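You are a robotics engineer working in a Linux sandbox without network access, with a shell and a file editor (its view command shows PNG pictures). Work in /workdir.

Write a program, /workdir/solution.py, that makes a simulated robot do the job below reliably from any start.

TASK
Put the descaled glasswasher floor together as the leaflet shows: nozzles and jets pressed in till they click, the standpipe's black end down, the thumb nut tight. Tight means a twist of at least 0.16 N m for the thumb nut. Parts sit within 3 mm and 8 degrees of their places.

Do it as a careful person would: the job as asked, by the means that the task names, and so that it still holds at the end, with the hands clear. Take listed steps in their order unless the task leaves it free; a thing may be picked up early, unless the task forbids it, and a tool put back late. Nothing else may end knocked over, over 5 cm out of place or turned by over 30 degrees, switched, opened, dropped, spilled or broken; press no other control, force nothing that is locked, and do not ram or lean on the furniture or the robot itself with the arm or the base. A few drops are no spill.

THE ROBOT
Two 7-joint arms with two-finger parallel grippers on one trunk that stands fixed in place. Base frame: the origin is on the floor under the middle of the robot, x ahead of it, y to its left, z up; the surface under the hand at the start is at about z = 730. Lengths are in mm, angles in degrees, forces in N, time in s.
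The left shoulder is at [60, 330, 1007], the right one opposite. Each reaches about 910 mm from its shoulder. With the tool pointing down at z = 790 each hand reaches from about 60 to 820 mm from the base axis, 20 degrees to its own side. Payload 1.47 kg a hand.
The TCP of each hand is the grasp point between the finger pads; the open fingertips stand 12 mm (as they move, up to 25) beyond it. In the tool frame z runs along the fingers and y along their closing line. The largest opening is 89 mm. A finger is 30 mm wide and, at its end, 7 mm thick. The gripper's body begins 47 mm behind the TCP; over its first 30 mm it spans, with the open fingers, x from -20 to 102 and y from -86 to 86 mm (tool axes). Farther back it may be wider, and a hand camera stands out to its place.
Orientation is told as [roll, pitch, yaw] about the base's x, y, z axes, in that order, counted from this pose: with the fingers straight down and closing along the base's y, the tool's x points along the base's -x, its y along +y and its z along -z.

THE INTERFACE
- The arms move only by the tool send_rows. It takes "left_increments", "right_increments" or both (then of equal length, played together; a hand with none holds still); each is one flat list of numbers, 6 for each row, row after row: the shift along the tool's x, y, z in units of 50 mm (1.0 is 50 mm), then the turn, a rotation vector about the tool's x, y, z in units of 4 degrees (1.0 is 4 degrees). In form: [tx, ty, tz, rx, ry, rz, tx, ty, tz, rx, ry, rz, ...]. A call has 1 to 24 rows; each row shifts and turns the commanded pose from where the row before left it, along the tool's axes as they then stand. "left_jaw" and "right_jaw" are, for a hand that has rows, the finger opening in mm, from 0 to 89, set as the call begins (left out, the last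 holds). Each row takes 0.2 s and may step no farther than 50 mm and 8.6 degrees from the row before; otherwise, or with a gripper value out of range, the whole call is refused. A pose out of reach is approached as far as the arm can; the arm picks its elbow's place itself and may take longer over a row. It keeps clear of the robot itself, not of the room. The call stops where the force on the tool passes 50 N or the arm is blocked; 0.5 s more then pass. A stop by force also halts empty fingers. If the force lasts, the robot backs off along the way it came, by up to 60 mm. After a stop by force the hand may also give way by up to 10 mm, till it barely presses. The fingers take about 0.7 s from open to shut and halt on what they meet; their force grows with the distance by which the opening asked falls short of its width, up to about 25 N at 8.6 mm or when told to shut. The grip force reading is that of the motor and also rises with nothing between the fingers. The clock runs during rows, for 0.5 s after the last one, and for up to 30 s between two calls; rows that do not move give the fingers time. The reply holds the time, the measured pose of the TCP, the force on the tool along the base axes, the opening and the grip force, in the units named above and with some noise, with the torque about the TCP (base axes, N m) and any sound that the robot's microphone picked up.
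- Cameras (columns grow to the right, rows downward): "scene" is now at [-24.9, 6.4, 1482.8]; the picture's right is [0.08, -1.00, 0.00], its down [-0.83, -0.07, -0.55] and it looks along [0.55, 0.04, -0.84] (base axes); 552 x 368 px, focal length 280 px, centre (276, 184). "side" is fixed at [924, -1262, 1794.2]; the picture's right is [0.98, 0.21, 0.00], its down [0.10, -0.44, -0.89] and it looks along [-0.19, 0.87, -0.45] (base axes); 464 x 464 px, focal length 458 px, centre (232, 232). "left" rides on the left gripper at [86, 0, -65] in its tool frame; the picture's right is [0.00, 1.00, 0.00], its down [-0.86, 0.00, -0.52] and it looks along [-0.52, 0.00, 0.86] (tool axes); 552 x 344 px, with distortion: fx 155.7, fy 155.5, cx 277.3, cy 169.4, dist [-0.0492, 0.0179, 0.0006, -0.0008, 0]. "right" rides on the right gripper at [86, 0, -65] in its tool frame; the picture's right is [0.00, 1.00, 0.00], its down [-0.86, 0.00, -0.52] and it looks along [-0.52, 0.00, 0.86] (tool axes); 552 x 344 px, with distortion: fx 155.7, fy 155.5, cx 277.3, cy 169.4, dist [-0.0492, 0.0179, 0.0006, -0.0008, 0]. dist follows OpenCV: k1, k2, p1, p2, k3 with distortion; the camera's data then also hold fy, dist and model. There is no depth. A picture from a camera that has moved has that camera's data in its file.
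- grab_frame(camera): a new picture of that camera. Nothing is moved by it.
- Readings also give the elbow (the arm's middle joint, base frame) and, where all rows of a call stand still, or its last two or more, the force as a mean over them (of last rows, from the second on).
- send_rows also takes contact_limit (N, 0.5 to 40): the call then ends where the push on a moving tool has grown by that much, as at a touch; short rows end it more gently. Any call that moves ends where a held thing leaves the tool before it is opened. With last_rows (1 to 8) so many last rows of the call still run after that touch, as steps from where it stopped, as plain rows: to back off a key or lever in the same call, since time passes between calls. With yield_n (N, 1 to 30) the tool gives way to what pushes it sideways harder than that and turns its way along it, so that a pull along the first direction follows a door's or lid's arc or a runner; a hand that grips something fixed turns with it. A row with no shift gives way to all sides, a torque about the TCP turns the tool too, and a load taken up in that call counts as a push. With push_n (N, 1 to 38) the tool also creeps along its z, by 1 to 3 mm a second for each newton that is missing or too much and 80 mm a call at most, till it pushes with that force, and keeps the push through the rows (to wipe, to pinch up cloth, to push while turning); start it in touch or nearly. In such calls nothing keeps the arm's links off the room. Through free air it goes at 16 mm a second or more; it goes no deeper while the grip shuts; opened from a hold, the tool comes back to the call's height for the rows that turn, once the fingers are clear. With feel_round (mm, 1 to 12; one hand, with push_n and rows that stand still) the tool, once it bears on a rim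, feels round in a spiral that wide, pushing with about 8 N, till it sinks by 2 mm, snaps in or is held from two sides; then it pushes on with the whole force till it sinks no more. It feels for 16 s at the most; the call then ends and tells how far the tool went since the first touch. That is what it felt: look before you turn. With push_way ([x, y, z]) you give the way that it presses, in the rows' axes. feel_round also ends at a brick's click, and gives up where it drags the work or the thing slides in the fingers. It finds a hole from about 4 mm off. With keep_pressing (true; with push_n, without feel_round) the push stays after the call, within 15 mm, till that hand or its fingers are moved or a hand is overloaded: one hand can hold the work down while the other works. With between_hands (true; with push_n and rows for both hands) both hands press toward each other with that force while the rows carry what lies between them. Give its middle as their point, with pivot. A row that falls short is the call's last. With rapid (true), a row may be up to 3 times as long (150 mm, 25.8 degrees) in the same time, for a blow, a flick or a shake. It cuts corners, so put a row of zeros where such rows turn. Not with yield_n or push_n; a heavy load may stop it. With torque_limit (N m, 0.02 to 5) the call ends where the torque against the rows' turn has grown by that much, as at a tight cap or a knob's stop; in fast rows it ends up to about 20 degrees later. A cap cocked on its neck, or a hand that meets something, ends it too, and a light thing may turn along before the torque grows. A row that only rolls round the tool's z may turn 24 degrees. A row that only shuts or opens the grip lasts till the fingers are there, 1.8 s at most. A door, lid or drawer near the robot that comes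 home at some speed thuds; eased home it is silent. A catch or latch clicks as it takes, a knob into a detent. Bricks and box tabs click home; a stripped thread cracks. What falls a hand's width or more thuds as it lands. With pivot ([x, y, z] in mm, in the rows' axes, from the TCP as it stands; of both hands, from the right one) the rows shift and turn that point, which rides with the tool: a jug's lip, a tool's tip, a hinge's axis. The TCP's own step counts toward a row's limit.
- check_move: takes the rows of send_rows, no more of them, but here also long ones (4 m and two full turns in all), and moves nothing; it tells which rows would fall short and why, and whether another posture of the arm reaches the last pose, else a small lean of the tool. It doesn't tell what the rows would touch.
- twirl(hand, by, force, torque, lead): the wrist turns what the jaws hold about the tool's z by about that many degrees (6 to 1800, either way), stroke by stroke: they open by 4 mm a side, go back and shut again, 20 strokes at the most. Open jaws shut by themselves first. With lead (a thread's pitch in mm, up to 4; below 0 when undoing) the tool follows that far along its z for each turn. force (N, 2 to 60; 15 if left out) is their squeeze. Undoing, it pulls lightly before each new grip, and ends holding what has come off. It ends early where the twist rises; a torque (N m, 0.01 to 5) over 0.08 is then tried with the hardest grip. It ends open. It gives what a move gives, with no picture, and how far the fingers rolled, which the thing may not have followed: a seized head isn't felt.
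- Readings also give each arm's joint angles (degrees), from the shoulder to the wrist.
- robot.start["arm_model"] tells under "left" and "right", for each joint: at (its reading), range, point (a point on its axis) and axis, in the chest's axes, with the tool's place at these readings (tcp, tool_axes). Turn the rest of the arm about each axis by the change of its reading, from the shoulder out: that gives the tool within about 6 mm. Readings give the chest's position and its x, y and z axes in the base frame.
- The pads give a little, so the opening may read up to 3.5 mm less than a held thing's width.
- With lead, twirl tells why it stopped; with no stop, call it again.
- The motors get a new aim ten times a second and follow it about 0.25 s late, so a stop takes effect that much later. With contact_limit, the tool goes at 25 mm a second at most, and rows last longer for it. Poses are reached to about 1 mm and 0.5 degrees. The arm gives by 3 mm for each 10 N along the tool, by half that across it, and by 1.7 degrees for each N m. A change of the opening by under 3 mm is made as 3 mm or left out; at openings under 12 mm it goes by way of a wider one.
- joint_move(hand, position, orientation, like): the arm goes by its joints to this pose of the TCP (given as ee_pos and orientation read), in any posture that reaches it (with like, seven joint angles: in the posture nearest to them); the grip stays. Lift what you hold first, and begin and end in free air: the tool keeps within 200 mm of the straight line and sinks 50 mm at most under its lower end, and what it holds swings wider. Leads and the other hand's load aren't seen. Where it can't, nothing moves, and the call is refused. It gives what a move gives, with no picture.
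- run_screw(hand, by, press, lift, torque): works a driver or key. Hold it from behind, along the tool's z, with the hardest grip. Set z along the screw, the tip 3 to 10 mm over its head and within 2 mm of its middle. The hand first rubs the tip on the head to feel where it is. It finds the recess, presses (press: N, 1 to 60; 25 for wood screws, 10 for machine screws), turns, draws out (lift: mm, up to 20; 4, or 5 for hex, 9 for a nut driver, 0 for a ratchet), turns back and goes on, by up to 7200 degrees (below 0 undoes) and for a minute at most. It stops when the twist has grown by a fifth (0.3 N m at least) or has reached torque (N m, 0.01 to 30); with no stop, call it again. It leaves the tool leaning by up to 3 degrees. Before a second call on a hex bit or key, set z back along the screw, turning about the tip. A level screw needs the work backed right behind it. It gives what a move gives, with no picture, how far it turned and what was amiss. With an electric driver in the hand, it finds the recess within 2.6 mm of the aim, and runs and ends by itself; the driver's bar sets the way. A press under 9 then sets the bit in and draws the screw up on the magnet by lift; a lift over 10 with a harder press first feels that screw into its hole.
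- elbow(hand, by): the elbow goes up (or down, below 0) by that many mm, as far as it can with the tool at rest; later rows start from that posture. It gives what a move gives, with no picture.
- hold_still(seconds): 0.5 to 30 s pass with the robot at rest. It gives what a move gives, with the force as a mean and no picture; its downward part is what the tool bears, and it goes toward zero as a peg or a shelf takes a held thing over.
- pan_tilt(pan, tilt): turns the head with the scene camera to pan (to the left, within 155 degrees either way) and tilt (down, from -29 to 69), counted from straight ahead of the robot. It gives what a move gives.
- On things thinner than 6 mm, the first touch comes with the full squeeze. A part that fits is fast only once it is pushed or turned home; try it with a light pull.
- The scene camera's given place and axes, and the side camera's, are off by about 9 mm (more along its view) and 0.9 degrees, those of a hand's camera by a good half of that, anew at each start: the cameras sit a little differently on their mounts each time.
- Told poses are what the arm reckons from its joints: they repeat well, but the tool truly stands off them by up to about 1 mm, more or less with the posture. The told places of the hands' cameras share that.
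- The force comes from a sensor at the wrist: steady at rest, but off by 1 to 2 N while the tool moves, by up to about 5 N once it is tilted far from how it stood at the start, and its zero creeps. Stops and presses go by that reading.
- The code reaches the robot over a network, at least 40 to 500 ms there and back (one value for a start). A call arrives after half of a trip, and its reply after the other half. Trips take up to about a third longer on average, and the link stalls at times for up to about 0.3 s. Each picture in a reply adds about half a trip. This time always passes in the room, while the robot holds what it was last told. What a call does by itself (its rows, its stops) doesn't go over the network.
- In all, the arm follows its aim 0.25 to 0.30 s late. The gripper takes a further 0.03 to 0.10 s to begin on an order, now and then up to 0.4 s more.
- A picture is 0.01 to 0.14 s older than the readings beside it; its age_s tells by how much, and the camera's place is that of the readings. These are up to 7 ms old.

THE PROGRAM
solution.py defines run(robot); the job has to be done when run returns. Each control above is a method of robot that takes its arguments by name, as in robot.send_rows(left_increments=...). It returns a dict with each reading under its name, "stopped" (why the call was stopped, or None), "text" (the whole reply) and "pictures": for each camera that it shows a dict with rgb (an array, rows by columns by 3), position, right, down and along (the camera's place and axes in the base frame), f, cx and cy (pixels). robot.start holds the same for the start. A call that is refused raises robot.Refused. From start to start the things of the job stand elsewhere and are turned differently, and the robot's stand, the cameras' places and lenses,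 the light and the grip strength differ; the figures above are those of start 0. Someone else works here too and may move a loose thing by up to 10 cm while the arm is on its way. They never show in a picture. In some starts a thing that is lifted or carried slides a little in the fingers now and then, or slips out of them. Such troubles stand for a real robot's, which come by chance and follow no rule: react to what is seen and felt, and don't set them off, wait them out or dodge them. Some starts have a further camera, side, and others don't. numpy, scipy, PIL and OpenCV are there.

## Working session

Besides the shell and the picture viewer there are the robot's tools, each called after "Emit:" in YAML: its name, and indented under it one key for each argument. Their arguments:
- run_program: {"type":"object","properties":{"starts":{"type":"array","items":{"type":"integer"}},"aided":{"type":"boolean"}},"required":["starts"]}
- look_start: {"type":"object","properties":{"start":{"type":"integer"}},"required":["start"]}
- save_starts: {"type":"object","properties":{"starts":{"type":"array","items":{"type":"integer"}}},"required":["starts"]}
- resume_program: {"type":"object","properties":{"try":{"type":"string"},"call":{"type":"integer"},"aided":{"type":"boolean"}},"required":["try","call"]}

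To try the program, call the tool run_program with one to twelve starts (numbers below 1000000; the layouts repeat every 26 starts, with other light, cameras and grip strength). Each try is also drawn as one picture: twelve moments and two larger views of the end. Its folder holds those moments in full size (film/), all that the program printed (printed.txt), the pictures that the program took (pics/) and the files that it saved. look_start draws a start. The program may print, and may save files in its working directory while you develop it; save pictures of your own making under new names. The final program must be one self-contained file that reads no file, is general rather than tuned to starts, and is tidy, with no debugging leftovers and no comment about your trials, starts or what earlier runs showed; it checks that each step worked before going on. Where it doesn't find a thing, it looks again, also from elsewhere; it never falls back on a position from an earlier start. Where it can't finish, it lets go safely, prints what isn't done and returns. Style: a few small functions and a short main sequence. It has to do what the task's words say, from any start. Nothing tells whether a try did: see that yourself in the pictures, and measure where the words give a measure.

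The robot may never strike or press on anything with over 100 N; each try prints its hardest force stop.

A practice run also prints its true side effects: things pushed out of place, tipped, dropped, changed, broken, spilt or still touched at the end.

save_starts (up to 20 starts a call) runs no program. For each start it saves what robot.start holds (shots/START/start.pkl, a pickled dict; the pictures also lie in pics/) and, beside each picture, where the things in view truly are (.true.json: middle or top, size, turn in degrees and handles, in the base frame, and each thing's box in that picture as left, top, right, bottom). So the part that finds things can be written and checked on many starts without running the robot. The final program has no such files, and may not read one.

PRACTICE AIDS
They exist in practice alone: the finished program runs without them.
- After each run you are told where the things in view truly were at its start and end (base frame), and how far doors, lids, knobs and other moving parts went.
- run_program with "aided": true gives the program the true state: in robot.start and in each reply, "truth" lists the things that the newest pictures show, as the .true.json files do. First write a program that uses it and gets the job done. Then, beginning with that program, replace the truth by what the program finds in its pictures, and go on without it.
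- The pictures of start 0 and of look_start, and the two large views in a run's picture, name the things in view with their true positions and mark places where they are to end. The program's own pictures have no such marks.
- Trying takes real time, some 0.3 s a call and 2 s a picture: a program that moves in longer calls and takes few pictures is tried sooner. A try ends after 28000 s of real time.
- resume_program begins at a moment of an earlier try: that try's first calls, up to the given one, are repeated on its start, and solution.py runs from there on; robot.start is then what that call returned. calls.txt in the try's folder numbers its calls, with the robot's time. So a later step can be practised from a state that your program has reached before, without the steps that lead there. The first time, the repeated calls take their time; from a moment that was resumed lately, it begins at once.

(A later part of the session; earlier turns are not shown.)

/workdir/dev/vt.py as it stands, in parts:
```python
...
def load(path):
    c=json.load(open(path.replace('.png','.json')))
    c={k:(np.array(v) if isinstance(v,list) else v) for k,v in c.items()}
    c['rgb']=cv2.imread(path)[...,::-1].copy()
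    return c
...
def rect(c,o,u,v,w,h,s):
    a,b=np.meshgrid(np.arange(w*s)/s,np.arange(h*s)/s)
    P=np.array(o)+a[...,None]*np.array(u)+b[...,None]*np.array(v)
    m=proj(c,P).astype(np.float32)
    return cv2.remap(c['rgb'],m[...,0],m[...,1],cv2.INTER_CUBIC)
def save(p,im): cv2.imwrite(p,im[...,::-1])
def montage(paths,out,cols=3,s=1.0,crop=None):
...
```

```bash
cd /workdir/runs/005_start0; ls; ls pics | grep png | tr '\n' ' '; grep -v -E "^(left|right)_|chest|head pan" printed.txt | cut -c1-260 | head -120
```

```text
calls.txt
film
film.png
log.pkl
pics
printed.txt
solution.py
000_left.png 000_right.png 000_scene.png 000_side.png 003_right.png 006_right.png 008_right.png 011_right.png 013_right.png 016_right.png 018_right.png 021_right.png 026_right.png 031_right.png 036_right.png 041_right.png 046_right.png 049_right.png 053_right.png 056_right.png 060_right.png 091_right.png 096_right.png 101_right.png 106_right.png 111_left.png 113_left.png 116_left.png 118_left.png 120_left.png 122_left.png 124_left.png 127_left.png 130_left.png 132_left.png 135_left.png left n 6 dt 1.40 clk 1.9 [399.7 449.8 999.9] [-0.2, 0.0, -0.2] F [0.2, -0.8, -0.2] T [0.1, 0.04, 0.01] open 88.8 0.0 None [] J [41.1, -37.3, -48.8, 132.0, -27.8, 76.3, -174.3]
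right n 6 dt 2.03 clk 4.7 [476.1  49.5 990.5] [0.0, 0.0, 0.0] F [0.2, 0.0, 0.2] T [0.0, 0.04, 0.0] open 88.8 0.2 None [] J [83.8, 25.2, -51.9, 90.2, 20.4, 74.6, -150.9]
right n 2 dt 1.45 clk 7.1 [493.6  50.6 922.9] [0.0, 0.0, -0.1] F [0.4, -0.3, 0.3] T [0.04, 0.06, 0.01] open 88.8 0.1 None [] J [80.3, 31.1, -48.9, 93.6, 25.1, 66.9, -154.6]
right n 8 dt 1.86 clk 10.0 [479.2  25.7 923.1] [0.3, 0.1, -59.8] F [0.5, 0.0, 0.4] T [0.0, 0.07, 0.01] open 88.8 0.0 None [] J [91.7, 31.0, -62.1, 101.1, 29.9, 66.1, -99.8]
right n 8 dt 1.74 clk 12.8 [450.4  24.9 922.9] [0.0, -0.3, -120.1] F [0.2, -0.2, 0.5] T [0.02, 0.03, 0.0] open 88.8 0.0 None [] J [104.4, 37.3, -76.2, 105.2, 38.7, 69.9, -43.8]
right n 8 dt 1.66 clk 15.7 [437.   50.1 922.6] [0.3, -0.1, 179.9] F [0.7, -0.2, 0.2] T [0.02, 0.11, 0.0] open 88.8 0.0 None [] J [107.9, 47.9, -83.0, 102.2, 48.9, 76.9, 13.5]
right n 8 dt 1.85 clk 18.6 [450.8  75.  922.3] [-0.1, 0.1, 120.1] F [0.2, -0.5, 0.7] T [0.08, 0.03, 0.0] open 88.8 0.0 None [] J [103.7, 57.6, -86.3, 94.6, 57.8, 84.3, 71.7]
right n 8 dt 1.77 clk 21.4 [453.4  49.3 990.7] [-0.5, -0.2, -180.0] F [0.0, 0.0, 0.1] T [0.01, 0.0, 0.0] open 88.8 0.0 None [] J [103.8, 44.5, -85.5, 92.7, 45.1, 84.9, 15.1]
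right n 12 dt 2.60 clk 25.1 [465.2  39.  990.6] [-0.1, -0.1, -89.7] F [0.3, -0.1, 0.2] T [0.01, 0.06, 0.0] open 88.8 0.0 None [] J [97.2, 31.0, -70.2, 93.5, 29.7, 77.1, -67.7]
clock: 25.1
right joints allow a turn about the tool's z of: [260.0, -120.0]
right n 12 dt 2.65 clk 28.8 [4.648e+02 8.000e-01 9.498e+02] [-0.1, 0.0, -0.1] F [0.9, 0.0, 0.0] T [0.01, 0.13, 0.0] open 88.8 0.0 None [] J [89.1, 18.1, -55.6, 105.9, 16.3, 64.6, -152.2]
right n 3 dt 1.10 clk 30.2 [380.8  49.4 929.2] [-0.1, -0.2, -0.4] F [0.5, 0.2, -0.1] T [-0.03, 0.06, 0.0] open 88.8 0.1 None [] J [102.5, 12.5, -55.9, 114.3, 11.8, 59.1, -138.5]
right n 1 dt 1.32 clk 31.4 [379.9  49.6 900. ] [-0.2, 0.0, -0.3] F [0.6, -0.2, -0.1] T [0.04, 0.09, 0.0] open 88.8 0.0 None [] J [100.3, 15.2, -53.6, 116.7, 14.7, 55.1, -140.5]
right n 1 dt 0.96 clk 33.0 [380.3  50.1 930.5] [-0.1, -0.1, -0.3] F [0.6, 0.1, -0.3] T [-0.01, 0.09, 0.0] open 88.8 0.1 None [] J [101.2, 11.9, -54.2, 114.2, 11.1, 59.2, -138.0]
right n 3 dt 1.12 clk 34.4 [419.2 -49.2 930.1] [0.0, 0.0, -0.2] F [0.3, 0.4, 0.6] T [-0.05, 0.04, 0.0] open 88.8 0.0 None [] J [96.1, -0.5, -58.0, 123.6, -0.5, 56.7, -141.5]
right n 3 dt 1.17 clk 35.8 [421.2 -50.4 829.8] [-0.2, 0.0, -0.4] F [0.8, 0.0, -0.4] T [0.01, 0.11, 0.0] open 88.8 0.0 None [] J [92.6, 16.9, -55.6, 129.4, 20.4, 42.9, -156.7]
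right n 3 dt 1.06 clk 37.7 [419.2 -49.9 929.7] [0.0, -0.1, -0.2] F [0.3, 0.3, 0.3] T [-0.04, 0.06, 0.0] open 88.8 0.1 None [] J [99.2, -0.8, -61.0, 123.8, -0.9, 56.5, -141.2]
right n 5 dt 1.37 clk 39.5 [420.2 150.3 930. ] [-0.3, -0.1, -0.3] F [0.4, 0.0, 0.6] T [0.01, 0.05, 0.0] open 88.8 0.0 None [] J [88.9, 36.1, -48.6, 85.4, 27.5, 71.2, -142.8]
right n 3 dt 1.03 clk 40.9 [420.4 149.8 831.6] [-0.1, -0.1, -0.3] F [0.6, 0.3, 0.5] T [-0.02, 0.08, 0.0] open 88.8 0.0 None [] J [87.7, 42.5, -44.5, 92.3, 33.3, 59.2, -146.5]
right n 3 dt 1.23 clk 42.8 [418.9 150.2 928.2] [-0.1, -0.1, -0.3] F [0.2, -0.1, -0.1] T [0.01, 0.04, 0.0] open 88.8 0.1 None [] J [89.3, 35.9, -48.7, 86.1, 27.7, 70.7, -143.0]
right n 6 dt 2.05 clk 45.6 [590.9 -48.6 931. ] [-0.1, -0.1, -0.3] F [0.2, 0.1, 0.0] T [0.0, 0.03, 0.0] open 88.8 0.0 None [] J [64.9, 36.9, -50.5, 85.3, 29.1, 71.6, -169.0]
right n 3 dt 1.16 clk 47.0 [589.6 -49.9 829.4] [-0.1, 0.0, -0.3] F [0.5, 0.3, 0.7] T [-0.02, 0.06, 0.0] open 88.8 0.1 None [] J [63.0, 42.7, -45.0, 92.7, 33.9, 59.1, -172.1]
right n 3 dt 1.98 clk 49.6 [590.1 -51.3 929.7] [-0.1, -0.1, -0.3] F [0.4, 0.3, 0.2] T [-0.04, 0.07, 0.0] open 88.8 0.0 None [] J [64.2, 35.9, -49.3, 86.2, 28.0, 70.8, -168.6]
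right n 5 dt 1.66 clk 51.5 [559.9 129.2 929. ] [-0.3, -0.1, -0.4] F [0.4, -0.1, 0.5] T [0.02, 0.05, 0.0] open 69.9 0.1 None [] J [61.3, 53.6, -40.6, 51.7, 31.5, 83.6, -149.2]
right n 2 dt 1.02 clk 52.7 [559.5 129.5 929.3] [-0.1, -0.1, -0.3] F [0.0, -0.2, 0.1] T [0.03, 0.0, 0.01] open 69.9 0.0 None [] J [61.4, 53.4, -40.6, 52.0, 31.6, 83.4, -149.4]
right n 3 dt 1.45 clk 54.5 [560.8 130.6 831. ] [-0.1, -0.1, -0.3] F [0.3, 0.1, 0.6] T [0.01, 0.05, 0.0] open 50.1 0.0 None [] J [64.0, 57.7, -39.4, 62.2, 34.5, 70.9, -152.1]
right n 2 dt 1.02 clk 55.8 [560.8 130.3 830.7] [-0.1, -0.1, -0.3] F [0.2, 0.0, 0.1] T [0.0, 0.04, 0.0] open 50.1 0.0 None [] J [64.1, 57.6, -39.4, 62.3, 34.5, 70.8, -152.1]
right n 1 dt 1.37 clk 57.8 [559.6 130.1 829.6] [-0.1, -0.1, -0.3] F [0.8, 0.1, 0.2] T [0.0, 0.13, 0.0] open 30.0 0.1 None [] J [64.3, 57.5, -39.4, 62.8, 34.5, 70.5, -152.2]
right n 2 dt 1.47 clk 59.0 [559.6 130.1 829.5] [-0.1, -0.1, -0.3] F [0.7, 0.1, 0.2] T [-0.01, 0.11, 0.0] open 30.0 0.0 None [] J [64.3, 57.5, -39.4, 62.8, 34.5, 70.5, -152.2]
right n 1 dt 1.16 clk 60.6 [559.4 130.3 830.8] [-0.1, -0.1, -0.3] F [0.0, 0.2, 0.0] T [-0.02, 0.0, 0.0] open 18.0 0.0 None [] J [64.2, 57.4, -39.4, 62.7, 34.4, 70.6, -152.1]
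right n 2 dt 1.05 clk 61.9 [559.4 130.2 830.7] [-0.1, -0.1, -0.3] F [-0.1, 0.1, 0.1] T [-0.01, -0.01, 0.0] open 18.0 0.0 None [] J [64.3, 57.4, -39.4, 62.7, 34.4, 70.6, -152.1]
right n 1 dt 1.24 clk 63.5 [560.4 130.2 829.2] [-0.1, -0.1, -0.3] F [0.1, 0.3, 0.5] T [-0.04, 0.02, 0.01] open 0.0 20.1 None [] J [64.0, 57.7, -39.3, 62.4, 34.4, 70.7, -152.1]
right n 2 dt 1.67 clk 64.8 [560.4 130.2 829.4] [-0.1, -0.1, -0.3] F [0.2, 0.2, 0.4] T [-0.02, 0.04, 0.01] open 0.0 20.3 None [] J [64.0, 57.6, -39.3, 62.4, 34.4, 70.7, -152.1]
right n 3 dt 2.24 clk 67.4 [559.8 129.4 929.6] [-0.1, -0.1, -0.3] F [0.6, 0.1, 0.0] T [0.0, 0.09, 0.0] open 0.0 20.8 None [] J [61.8, 53.7, -41.7, 51.9, 32.5, 83.8, -149.7]
right n 3 dt 2.16 clk 69.6 [560.7 130.4 811.3] [-0.1, -0.1, -0.3] F [0.2, 0.1, 0.2] T [-0.01, 0.02, 0.0] open 0.0 19.8 None [] J [64.2, 59.2, -39.3, 63.0, 35.5, 69.0, -152.6]
right n 14 dt 3.68 clk 72.4 [560.  130.8 789.1] [-0.1, 0.0, -0.3] F [0.7, -0.4, 1.0] T [0.01, 0.14, 0.01] open 0.0 19.9 stopped in row 10 (right hand): the force on the tool changed by as much as was asked; the commanded pose now lies on the row's line, as far
TOUCH 560 130 [560.  130.8 789.1] ['clock: 72.4', 'left_ee_pos: [399.4, 450.1, 999.7]'] stopped in row 10 (right hand): the force on the tool changed by as much as was asked; the commanded pose now lies on the row's line, as far along as the tool got
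right n 4 dt 2.61 clk 74.8 [559.  129.4 928.6] [-0.1, -0.1, -0.3] F [0.5, 0.0, 0.3] T [0.0, 0.08, 0.0] open 0.0 20.5 None [] J [61.5, 53.2, -40.4, 52.4, 31.4, 83.2, -149.4]
right n 3 dt 2.54 clk 77.0 [465.5  50.6 929.8] [-0.2, -0.2, -0.2] F [0.0, 0.0, 0.7] T [0.01, -0.01, -0.01] open 0.0 20.2 None [] J [85.5, 26.1, -50.3, 99.1, 21.7, 65.0, -151.0]
right n 1 dt 0.94 clk 78.0 [464.9  49.2 905.2] [-0.2, -0.2, -0.2] F [0.8, -0.4, 0.8] T [0.05, 0.1, 0.0] open 0.0 20.3 None [] J [84.7, 27.3, -48.8, 101.6, 22.8, 61.6, -151.8]
right n 9 dt 2.03 clk 80.1 [464.6  50.2 892. ] [-0.2, -0.2, -0.2] F [-0.1, -0.5, 1.0] T [0.04, 0.04, 0.0] open 0.0 20.2 stopped in row 7 (right hand): the force on the tool changed by as much as was asked; the commanded pose now lies on the row's line, as far 
TOUCH 465 50 [464.6  50.2 892. ] ['clock: 80.1', 'left_ee_pos: [399.5, 450.1, 999.7]'] stopped in row 7 (right hand): the force on the tool changed by as much as was asked; the commanded pose now lies on the row's line, as far along as the tool got
right n 1 dt 1.85 clk 81.3 [465.6  49.9 930. ] [-0.1, -0.3, -0.2] F [0.3, 0.2, 0.0] T [-0.02, 0.04, 0.0] open 0.0 20.5 None [] J [84.1, 25.2, -48.4, 99.5, 20.4, 64.5, -150.2]
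right n 3 dt 1.69 clk 82.8 [379.8 -49.8 929.5] [-0.1, -0.3, -0.1] F [0.9, 0.0, 0.4] T [-0.01, 0.13, 0.0] open 0.0 20.2 None [] J [98.3, -10.7, -55.0, 129.9, -10.8, 56.6, -130.1]
right n 3 dt 2.73 clk 85.0 [379.2 -51.3 800.3] [-0.2, -0.2, -0.2] F [0.9, 0.3, 0.2] T [-0.04, 0.13, 0.0] open 0.0 20.3 None [] J [93.5, 13.4, -51.4, 137.8, 17.9, 35.1, -151.7]
right n 17 dt 4.97 clk 88.8 [380.3 -50.2 761.2] [-0.2, -0.2, -0.1] F [0.2, 0.1, 0.9] T [0.01, 0.02, 0.0] open 0.0 19.9 stopped in row 15 (right hand): the force on the tool changed by as much as was asked; the commanded pose now lies on the row's line, as far 
TOUCH 380 -50 [380.3 -50.2 761.2] ['clock: 88.8', 'left_ee_pos: [399.5, 450.1, 999.7]'] stopped in row 15 (right hand): the force on the tool changed by as much as was asked; the commanded pose now lies on the row's line, as far along as the tool got
right n 4 dt 2.54 clk 90.5 [379.4 -50.  929.6] [0.0, -0.3, 0.0] F [-0.2, 0.4, 0.6] T [-0.05, -0.01, 0.0] open 0.0 20.6 None [] J [99.2, -11.2, -55.8, 130.0, -11.4, 56.6, -129.7]
right n 6 dt 2.05 clk 92.5 [ 479.5 -300.8  930.6] [0.0, -0.1, 0.0] F [0.1, 0.9, 0.6] T [-0.13, 0.01, -0.01] open 0.0 20.5 None [] J [82.4, -26.0, -72.1, 129.6, -28.3, 61.9, -153.8]
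right n 4 dt 1.53 clk 94.1 [ 480.6 -300.1  769.1] [-0.1, 0.0, 0.0] F [0.2, 0.2, 0.2] T [-0.02, 0.04, 0.0] open 0.0 20.4 None [] J [119.8, -28.5, -118.2, 136.3, -43.6, 37.7, -144.6]
right n 9 dt 3.03 clk 96.5 [ 480.  -300.7  754.1] [-0.1, -0.2, -0.1] F [0.5, -0.4, 1.3] T [0.05, 0.09, 0.0] open 0.0 19.8 stopped in row 8 (right hand): the force on the tool changed by as much as was asked; the commanded pose now lies on the row's line, as fa
TOUCH 480 -300 [ 480.  -300.7  754.1] ['clock: 96.5', 'left_ee_pos: [399.4, 450.1, 999.7]'] stopped in row 8 (right hand): the force on the tool changed by as much as was asked; the commanded pose now lies on the row's line, as far along as the tool got
right n 4 dt 2.01 clk 98.1 [ 480.1 -299.3  929.6] [-0.1, -0.4, -0.1] F [0.2, 0.3, 0.4] T [-0.05, 0.03, 0.0] open 0.0 20.3 None [] J [81.4, -24.5, -71.4, 129.9, -27.0, 60.8, -154.5]
right n 1 dt 1.53 clk 99.7 [ 480.1 -299.6  930. ] [-0.1, -0.2, -0.1] F [0.4, -0.1, 0.4] T [0.02, 0.07, -0.01] open 88.8 0.0 None [] J [81.5, -24.4, -71.6, 129.7, -26.8, 61.1, -154.6]
right n 1 dt 1.59 clk 100.7 [ 480.2 -301.   929.9] [-0.1, -0.2, -0.1] F [0.3, 0.1, 0.6] T [-0.01, 0.04, 0.0] open 88.8 0.0 None [] J [81.4, -24.5, -71.6, 129.7, -26.9, 61.1, -154.7]
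right n 4 dt 1.72 clk 102.3 [ 479.8 -299.5  760. ] [-0.1, 0.0, -0.1] F [0.3, 0.4, 0.7] T [-0.03, 0.07, 0.0] open 88.8 0.0 None [] J [122.5, -28.8, -121.3, 136.4, -44.2, 36.2, -144.0]
right n 9 dt 2.43 clk 104.8 [ 479.7 -300.3  741.8] [0.0, -0.2, -0.1] F [0.1, -0.2, 1.2] T [0.05, 0.03, 0.01] open 88.8 0.1 stopped in row 8 (right hand): the force on the tool changed by as much as was asked; the commanded pose now lies on the row's line, as f
TOUCH 480 -300 [ 479.7 -300.3  741.8] ['clock: 104.8', 'left_ee_pos: [399.4, 450.1, 999.7]'] stopped in row 8 (right hand): the force on the tool changed by as much as was asked; the commanded pose now lies on the row's line, as far along as the tool got
right n 5 dt 1.83 clk 106.7 [ 480.1 -300.2  929.3] [-0.1, -0.4, -0.1] F [0.0, 0.0, 0.1] T [-0.02, 0.0, -0.01] open 88.8 0.1 None [] J [79.6, -22.7, -70.3, 130.1, -25.0, 60.0, -156.1]
right n 4 dt 1.94 clk 108.4 [ 354.3 -413.7  900.6] [-0.1, -19.9, 0.1] F [0.0, 0.0, 0.4] T [0.0, 0.01, -0.01] open 88.8 0.1 None [] J [28.8, -64.9, -53.6, 166.7, -56.9, 54.4, -159.2]
right n 3 dt 1.16 clk 109.8 [ 355.5 -415.2  785.2] [0.0, -19.9, -0.1] F [0.6, 0.2, 0.0] T [-0.02, 0.09, 0.0] open 88.8 0.1 None [] J [42.5, -41.5, -86.5, 167.3, -90.8, 26.6, -141.1]
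right n 3 dt 1.47 clk 111.8 [ 354.6 -415.1  900.1] [-0.1, -20.0, -0.1] F [0.1, -0.1, 0.5] T [0.03, 0.05, 0.01] open 88.8 0.1 None [] J [27.7, -63.7, -53.1, 166.8, -56.1, 53.0, -159.9]
right n 6 dt 1.89 clk 114.0 [ 592.5 -374.   900.5] [0.1, -19.9, 0.0] F [0.1, 0.4, 0.7] T [-0.04, 0.05, -0.01] open 88.8 0.1 None [] J [98.2, -29.3, -100.2, 125.9, -47.5, 36.1, -152.3]
right n 3 dt 1.69 clk 115.4 [ 592.3 -375.2  784.9] [0.1, -20.0, 0.0] F [-0.1, -0.1, 0.7] T [0.02, 0.02, 0.01] open 88.8 0.0 None [] J [118.2, -37.0, -126.4, 125.6, -68.4, 24.1, -137.2]
right n 3 dt 1.43 clk 117.3 [ 591.4 -375.5  900. ] [0.0, -20.1, -0.1] F [0.0, -0.1, 0.2] T [0.02, 0.02, 0.01] open 88.8 0.2 None [] J [98.0, -28.5, -100.5, 126.3, -46.7, 35.2, -152.9]
right n 12 dt 2.75 clk 120.6 [ 506.2 -169.7  900.2] [-0.1, -19.8, -89.9] F [0.2, 0.2, 0.6] T [0.02, 0.04, -0.01] open 88.8 0.1 None [] J [152.2, -22.9, -118.0, 112.0, -38.0, 73.8, -39.4]
right n 2 dt 1.46 clk 121.9 [ 507.1 -170.1  814.5] [-0.1, -20.3, -89.8] F [0.1, 0.8, 0.5] T [-0.05, 0.01, -0.01] open 88.8 0.1 None [] J [158.9, -31.9, -126.3, 115.1, -47.4, 66.7, -31.5]
right n 2 dt 0.95 clk 123.7 [ 506.7 -170.3  900.2] [0.1, -19.9, -90.0] F [0.3, 0.6, 0.0] T [-0.08, 0.04, -0.02] open 88.8 0.0 None [] J [152.8, -22.3, -118.9, 112.1, -37.7, 73.5, -39.6]
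right n 12 dt 3.00 clk 127.7 [ 621.8 -297.9  899.9] [0.2, -20.2, -0.3] F [0.1, -0.1, 0.5] T [0.03, 0.04, 0.01] open 88.8 0.0 None [] J [114.8, -33.5, -105.3, 119.2, -54.2, 40.9, -139.7]
right n 3 dt 2.08 clk 129.8 [ 621.5 -298.2  785.9] [0.1, -19.8, -0.2] F [0.5, -0.1, 0.4] T [0.01, 0.09, 0.01] open 88.8 0.1 None [] J [128.5, -42.4, -124.3, 119.0, -72.3, 31.9, -127.0]
right n 3 dt 1.42 clk 131.8 [ 621.7 -298.1  899.7] [-0.4, -19.8, 0.5] F [-0.3, 0.3, 0.5] T [-0.03, -0.02, -0.01] open 88.8 0.1 None [] J [115.4, -33.4, -105.7, 118.8, -54.0, 41.6, -140.5]
right n 6 dt 2.12 clk 134.6 [ 400.2 -400.1  998.9] [-0.1, -0.3, -0.1] F [0.6, 0.0, 0.5] T [0.0, 0.09, 0.0] open 88.8 0.0 None [] J [58.8, -49.3, -52.5, 133.3, -37.5, 83.3, -156.6]
left n 10 dt 2.82 clk 137.5 [477.   49.7 989.5] [0.1, 0.0, 0.0] F [0.9, 0.6, 0.1] T [-0.09, 0.14, 0.01] open 88.8 0.1 None [] J [66.6, 6.5, -34.3, 106.6, 3.8, 68.1, -148.9]
left n 2 dt 1.03 clk 139.1 [493.   51.  922.6] [0.2, 0.1, -0.1] F [0.6, 0.2, 0.4] T [-0.02, 0.09, 0.01] open 88.8 0.0 None [] J [63.4, 13.2, -32.8, 110.5, 8.1, 58.9, -153.0]
left n 8 dt 2.35 clk 142.3 [479.7  25.6 922.4] [0.1, -0.2, -59.7] F [0.5, 0.6, -0.2] T [-0.07, 0.09, 0.01] open 88.8 0.1 None [] J [-30.0, 39.2, 80.6, 107.7, -41.6, 70.4, -175.2]
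left n 8 dt 1.38 clk 144.4 [469.8  25.2 921.4] [-0.1, -0.3, -79.2] F [0.5, 0.4, -0.3] T [-0.06, 0.09, 0.01] open 88.8 0.1 None [] J [-19.5, 98.1, 120.0, 105.4, -90.2, 120.7, -175.5]
left n 13 dt 0.96 clk 145.9 [469.8  24.8 922.3] [0.0, -0.1, -79.2] F [0.4, 0.2, 0.0] T [-0.03, 0.06, 0.02] open 88.8 0.1 None [] J [-19.4, 97.8, 120.0, 105.3, -90.1, 120.8, -175.5]
left n 21 dt 0.95 clk 147.3 [469.8  24.8 922.3] [0.0, -0.1, -79.2] F [0.5, 0.2, 0.0] T [-0.04, 0.07, 0.02] open 88.8 0.1 None [] J [-19.4, 97.8, 120.0, 105.3, -90.1, 120.8, -175.5]
left n 13 dt 0.94 clk 148.8 [469.8  24.8 922.3] [0.0, -0.1, -79.2] F [0.4, 0.2, 0.1] T [-0.04, 0.05, 0.02] open 88.8 0.0 None [] J [-19.4, 97.8, 120.0, 105.3, -90.1, 120.8, -175.5]
left n 2 dt 0.93 clk 150.2 [469.8  24.8 922.3] [0.0, -0.1, -79.2] F [0.3, 0.4, 0.0] T [-0.06, 0.05, 0.02] open 88.8 0.1 None [] J [-19.4, 97.8, 120.0, 105.3, -90.1, 120.8, -175.5]
clock: 150.2
left hand out of reach, approached as far as the arm can: row 1 (row 1: joint 7 at its end (1 is at the shoulder); short by 35.0 mm and 5.0 degrees)
left joints allow a turn about the tool's z of: [0.0, -350.0]
left n 10 dt 2.26 clk 153.5 [464.3 300.1 950. ] [-0.2, -0.2, 0.0] F [0.2, 0.2, 0.1] T [-0.03, 0.05, 0.02] open 88.8 0.0 None [] J [-62.8, 99.7, 125.5, 123.7, -77.5, 124.5, -118.2]
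left n 3 dt 1.19 clk 154.9 [479.2 300.5 829.9] [0.1, 0.2, 0.3] F [0.4, 0.0, 0.1] T [-0.04, 0.06, 0.01] open 88.8 0.0 None [] J [-72.9, 99.2, 104.7, 130.4, -87.4, 107.3, -123.0]
left n 3 dt 1.50 clk 156.8 [580.7 299.7 830.6] [0.0, 0.3, 0.3] F [0.5, 0.1, -0.1] T [-0.02, 0.06, 0.01] open 88.8 0.0 None [] J [-58.9, 95.7, 103.9, 108.4, -90.8, 105.2, -131.0]
left n 4 dt 1.64 clk 158.8 [529.7 429.9 830.4] [-0.1, 0.0, 0.2] F [0.2, 0.1, 0.3] T [-0.02, 0.06, 0.01] open 88.8 0.1 None [] J [-80.1, 98.7, 105.1, 118.0, -90.7, 107.3, -143.1]
```

```bash
cd /workdir/dev; python3 -c "
from vt import *
import pickle
L=pickle.load(open('../runs/005_start0/log.pkl','rb'))
print(len(L)); print(L[-1]['truth']); print(L[17]['truth'])
ims=[rect(L[i]['pic'],[635,230,765],[0,-1,0],[-1,0,0],360,340,1.6) for i in (0,1,2,4,8,21)]
save('/tmp/a.png',np.vstack([np.hstack(ims[:3]),np.hstack(ims[3:])]))
montage([f'../runs/005_start0/pics/{n:03d}_right.png' for n in (26,31,36,41,46,49,53,56,60,91,96,101)],'/tmp/b.png',3,1.15)
for l in L[:3]+L[21:24]:
    c=l['pic']; print(l['R'].T@(c['position']-l['p']), l['R'].T@c['along'], l['R'].T@c['right'])
"
```

```text
32
[{'name': 'glasswasher floor', 'centre': [465.0, 50.0, 799.0], 'size': [300.0, 280.0, 138.0], 'yaw': -90.0, 'tilt': 0, 'foot_top_z': [730.0, 868.0]}, {'name': 'filter cup', 'centre': [341.0, -155.0, 750.0], 'size': [48.0, 48.0, 40.0], 'yaw': -20.0, 'tilt': 0, 'foot_top_z': [730.0, 770.0]}, {'name': 'strainer lid', 'centre': [313.0, -319.0, 741.0], 'size': [52.0, 52.0, 23.0], 'yaw': 163.0, 'tilt': 0, 'foot_top_z': [730.0, 753.0]}, {'name': 'filter cup', 'centre': [644.0, -157.0, 750.0], 'size': [48.0, 48.0, 40.0], 'yaw': -60.0, 'tilt': 0, 'foot_top_z': [730.0, 770.0]}, {'name': 'strainer lid', 'centre': [592.0, -375.0, 741.0], 'size': [52.0, 52.0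, 23.0], 'yaw': 153.0, 'tilt': 0, 'foot_top_z': [730.0, 753.0]}, {'name': 'standpipe', 'centre': [507.0, -170.0, 759.0], 'size': [30.0, 30.0, 58.0], 'yaw': 11.0, 'tilt': 0, 'foot_top_z': [730.0, 788.0]}, {'name': 'bearing bush', 'centre': [663.0, -34.0, 737.0], 'size': [32.0, 32.0, 15.0], 'yaw': 78.0, 'tilt': 0, 'foot_top_z': [730.0, 745.0]}, {'name': 'wash arm', 'centre': [472.0, 266.0, 739.0], 'size': [270.0, 44.0, 18.0], 'yaw': -3.0, 'tilt': 0, 'foot_top_z': [730.0, 748.0]}, {'name': 'spacer', 'centre': [399.0, -237.0, 737.0], 'size': [26.0, 26.0, 14.0], 'yaw': 19.0, 'tilt': 0, 'foot_top_z': [730.0, 744.0]}, {'name': 'rinse arm', 'centre': [482.0, 343.0, 738.0], 'size': [270.0, 34.0, 17.0], 'yaw': 1.0, 'tilt': 0, 'foot_top_z': [730.0, 747.0]}, {'name': 'thrust washer', 'centre': [622.0, -298.0, 734.0], 'size': [29.0, 29.0, 8.0], 'yaw': -62.0, 'tilt': 0, 'foot_top_z': [730.0, 738.0]}, {'name': 'wash nozzle', 'centre': [440.0, 533.0, 740.0], 'size': [18.0, 18.0, 20.0], 'yaw': 162.0, 'tilt': 0, 'foot_top_z': [730.0, 750.0]}, {'name': 'wash nozzle', 'centre': [619.0, 470.0, 740.0], 'size': [18.0, 18.0, 20.0], 'yaw': 173.0, 'tilt': 180, 'foot_top_z': [730.0, 750.0]}, {'name': 'wash nozzle', 'centre': [310.0, 503.0, 740.0], 'size': [18.0, 18.0, 20.0], 'yaw': -26.0, 'tilt': 0, 'foot_top_z': [730.0, 750.0]}, {'name': 'wash nozzle', 'centre': [597.0, 524.0, 740.0], 'size': [18.0, 18.0, 20.0], 'yaw': -41.0, 'tilt': 0, 'foot_top_z': [730.0, 750.0]}, {'name': 'rinse jet', 'centre': [653.0, 241.0, 737.0], 'size': [14.0, 14.0, 20.0], 'yaw': 62.0, 'tilt': 90, 'foot_top_z': [730.0, 744.0]}]
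[{'name': 'glasswasher floor', 'centre': [465.0, 50.0, 799.0], 'size': [300.0, 280.0, 138.0], 'yaw': -90.0, 'tilt': 0, 'foot_top_z': [730.0, 868.0]}, {'name': 'filter cup', 'centre': [341.0, -155.0, 750.0], 'size': [48.0, 48.0, 40.0], 'yaw': -20.0, 'tilt': 0, 'foot_top_z': [730.0, 770.0]}, {'name': 'strainer lid', 'centre': [313.0, -319.0, 741.0], 'size': [52.0, 52.0, 23.0], 'yaw': 163.0, 'tilt': 0, 'foot_top_z': [730.0, 753.0]}, {'name': 'filter cup', 'centre': [644.0, -157.0, 750.0], 'size': [48.0, 48.0, 40.0], 'yaw': -60.0, 'tilt': 0, 'foot_top_z': [730.0, 770.0]}, {'name': 'strainer lid', 'centre': [592.0, -375.0, 741.0], 'size': [52.0, 52.0, 23.0], 'yaw': 153.0, 'tilt': 0, 'foot_top_z': [730.0, 753.0]}, {'name': 'standpipe', 'centre': [507.0, -170.0, 759.0], 'size': [30.0, 30.0, 58.0], 'yaw': 11.0, 'tilt': 0, 'foot_top_z': [730.0, 788.0]}, {'name': 'bearing bush', 'centre': [663.0, -34.0, 737.0], 'size': [32.0, 32.0, 15.0], 'yaw': 78.0, 'tilt': 0, 'foot_top_z': [730.0, 745.0]}, {'name': 'wash arm', 'centre': [472.0, 266.0, 739.0], 'size': [270.0, 44.0, 18.0], 'yaw': -3.0, 'tilt': 0, 'foot_top_z': [730.0, 748.0]}, {'name': 'spacer', 'centre': [399.0, -237.0, 737.0], 'size': [26.0, 26.0, 14.0], 'yaw': 19.0, 'tilt': 0, 'foot_top_z': [730.0, 744.0]}, {'name': 'rinse arm', 'centre': [482.0, 343.0, 738.0], 'size': [270.0, 34.0, 17.0], 'yaw': 1.0, 'tilt': 0, 'foot_top_z': [730.0, 747.0]}, {'name': 'thrust washer', 'centre': [622.0, -298.0, 734.0], 'size': [29.0, 29.0, 8.0], 'yaw': -62.0, 'tilt': 0, 'foot_top_z': [730.0, 738.0]}, {'name': 'wash nozzle', 'centre': [440.0, 533.0, 740.0], 'size': [18.0, 18.0, 20.0], 'yaw': 162.0, 'tilt': 0, 'foot_top_z': [730.0, 750.0]}, {'name': 'wash nozzle', 'centre': [619.0, 470.0, 740.0], 'size': [18.0, 18.0, 20.0], 'yaw': 173.0, 'tilt':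 180, 'foot_top_z': [730.0, 750.0]}, {'name': 'wash nozzle', 'centre': [310.0, 503.0, 740.0], 'size': [18.0, 18.0, 20.0], 'yaw': -26.0, 'tilt': 0, 'foot_top_z': [730.0, 750.0]}, {'name': 'wash nozzle', 'centre': [597.0, 524.0, 740.0], 'size': [18.0, 18.0, 20.0], 'yaw': -41.0, 'tilt': 0, 'foot_top_z': [730.0, 750.0]}, {'name': 'rinse jet', 'centre': [314.0, 362.0, 737.0], 'size': [14.0, 14.0, 20.0], 'yaw': -102.0, 'tilt': 90, 'foot_top_z': [730.0, 744.0]}]
[ 86.4  -0.1 -64. ] [-5.154e-01 -8.000e-04  8.570e-01] [-9.e-04  1.e+00  4.e-04]
[ 8.63002176e+01  4.93778574e-02 -6.41000000e+01] [-5.15699913e-01  5.00066448e-04  8.56800000e-01] [9.45329584e-04 9.99999873e-01 1.00000000e-04]
[ 86.27373188  -0.19474083 -64.25142226] [-5.16749372e-01 -6.64315022e-05  8.56110794e-01] [0.0020356  1.0000596  0.00133984]
[ 87.3          0.512224   -64.29920393] [-0.5155     0.0020046  0.8568048] [-0.0015      1.0000072  -0.00325466]
[ 86.71248441   0.47242432 -64.04749692] [-0.51658894  0.00101029  0.85620843] [ 1.53359092e-04  1.00001123e+00 -1.10905547e-03]
[ 86.74277086  -0.25986091 -64.80373582] [-0.51514209 -0.0013932   0.85710228] [-2.64440269e-05  9.99988556e-01  1.64540260e-03]
```

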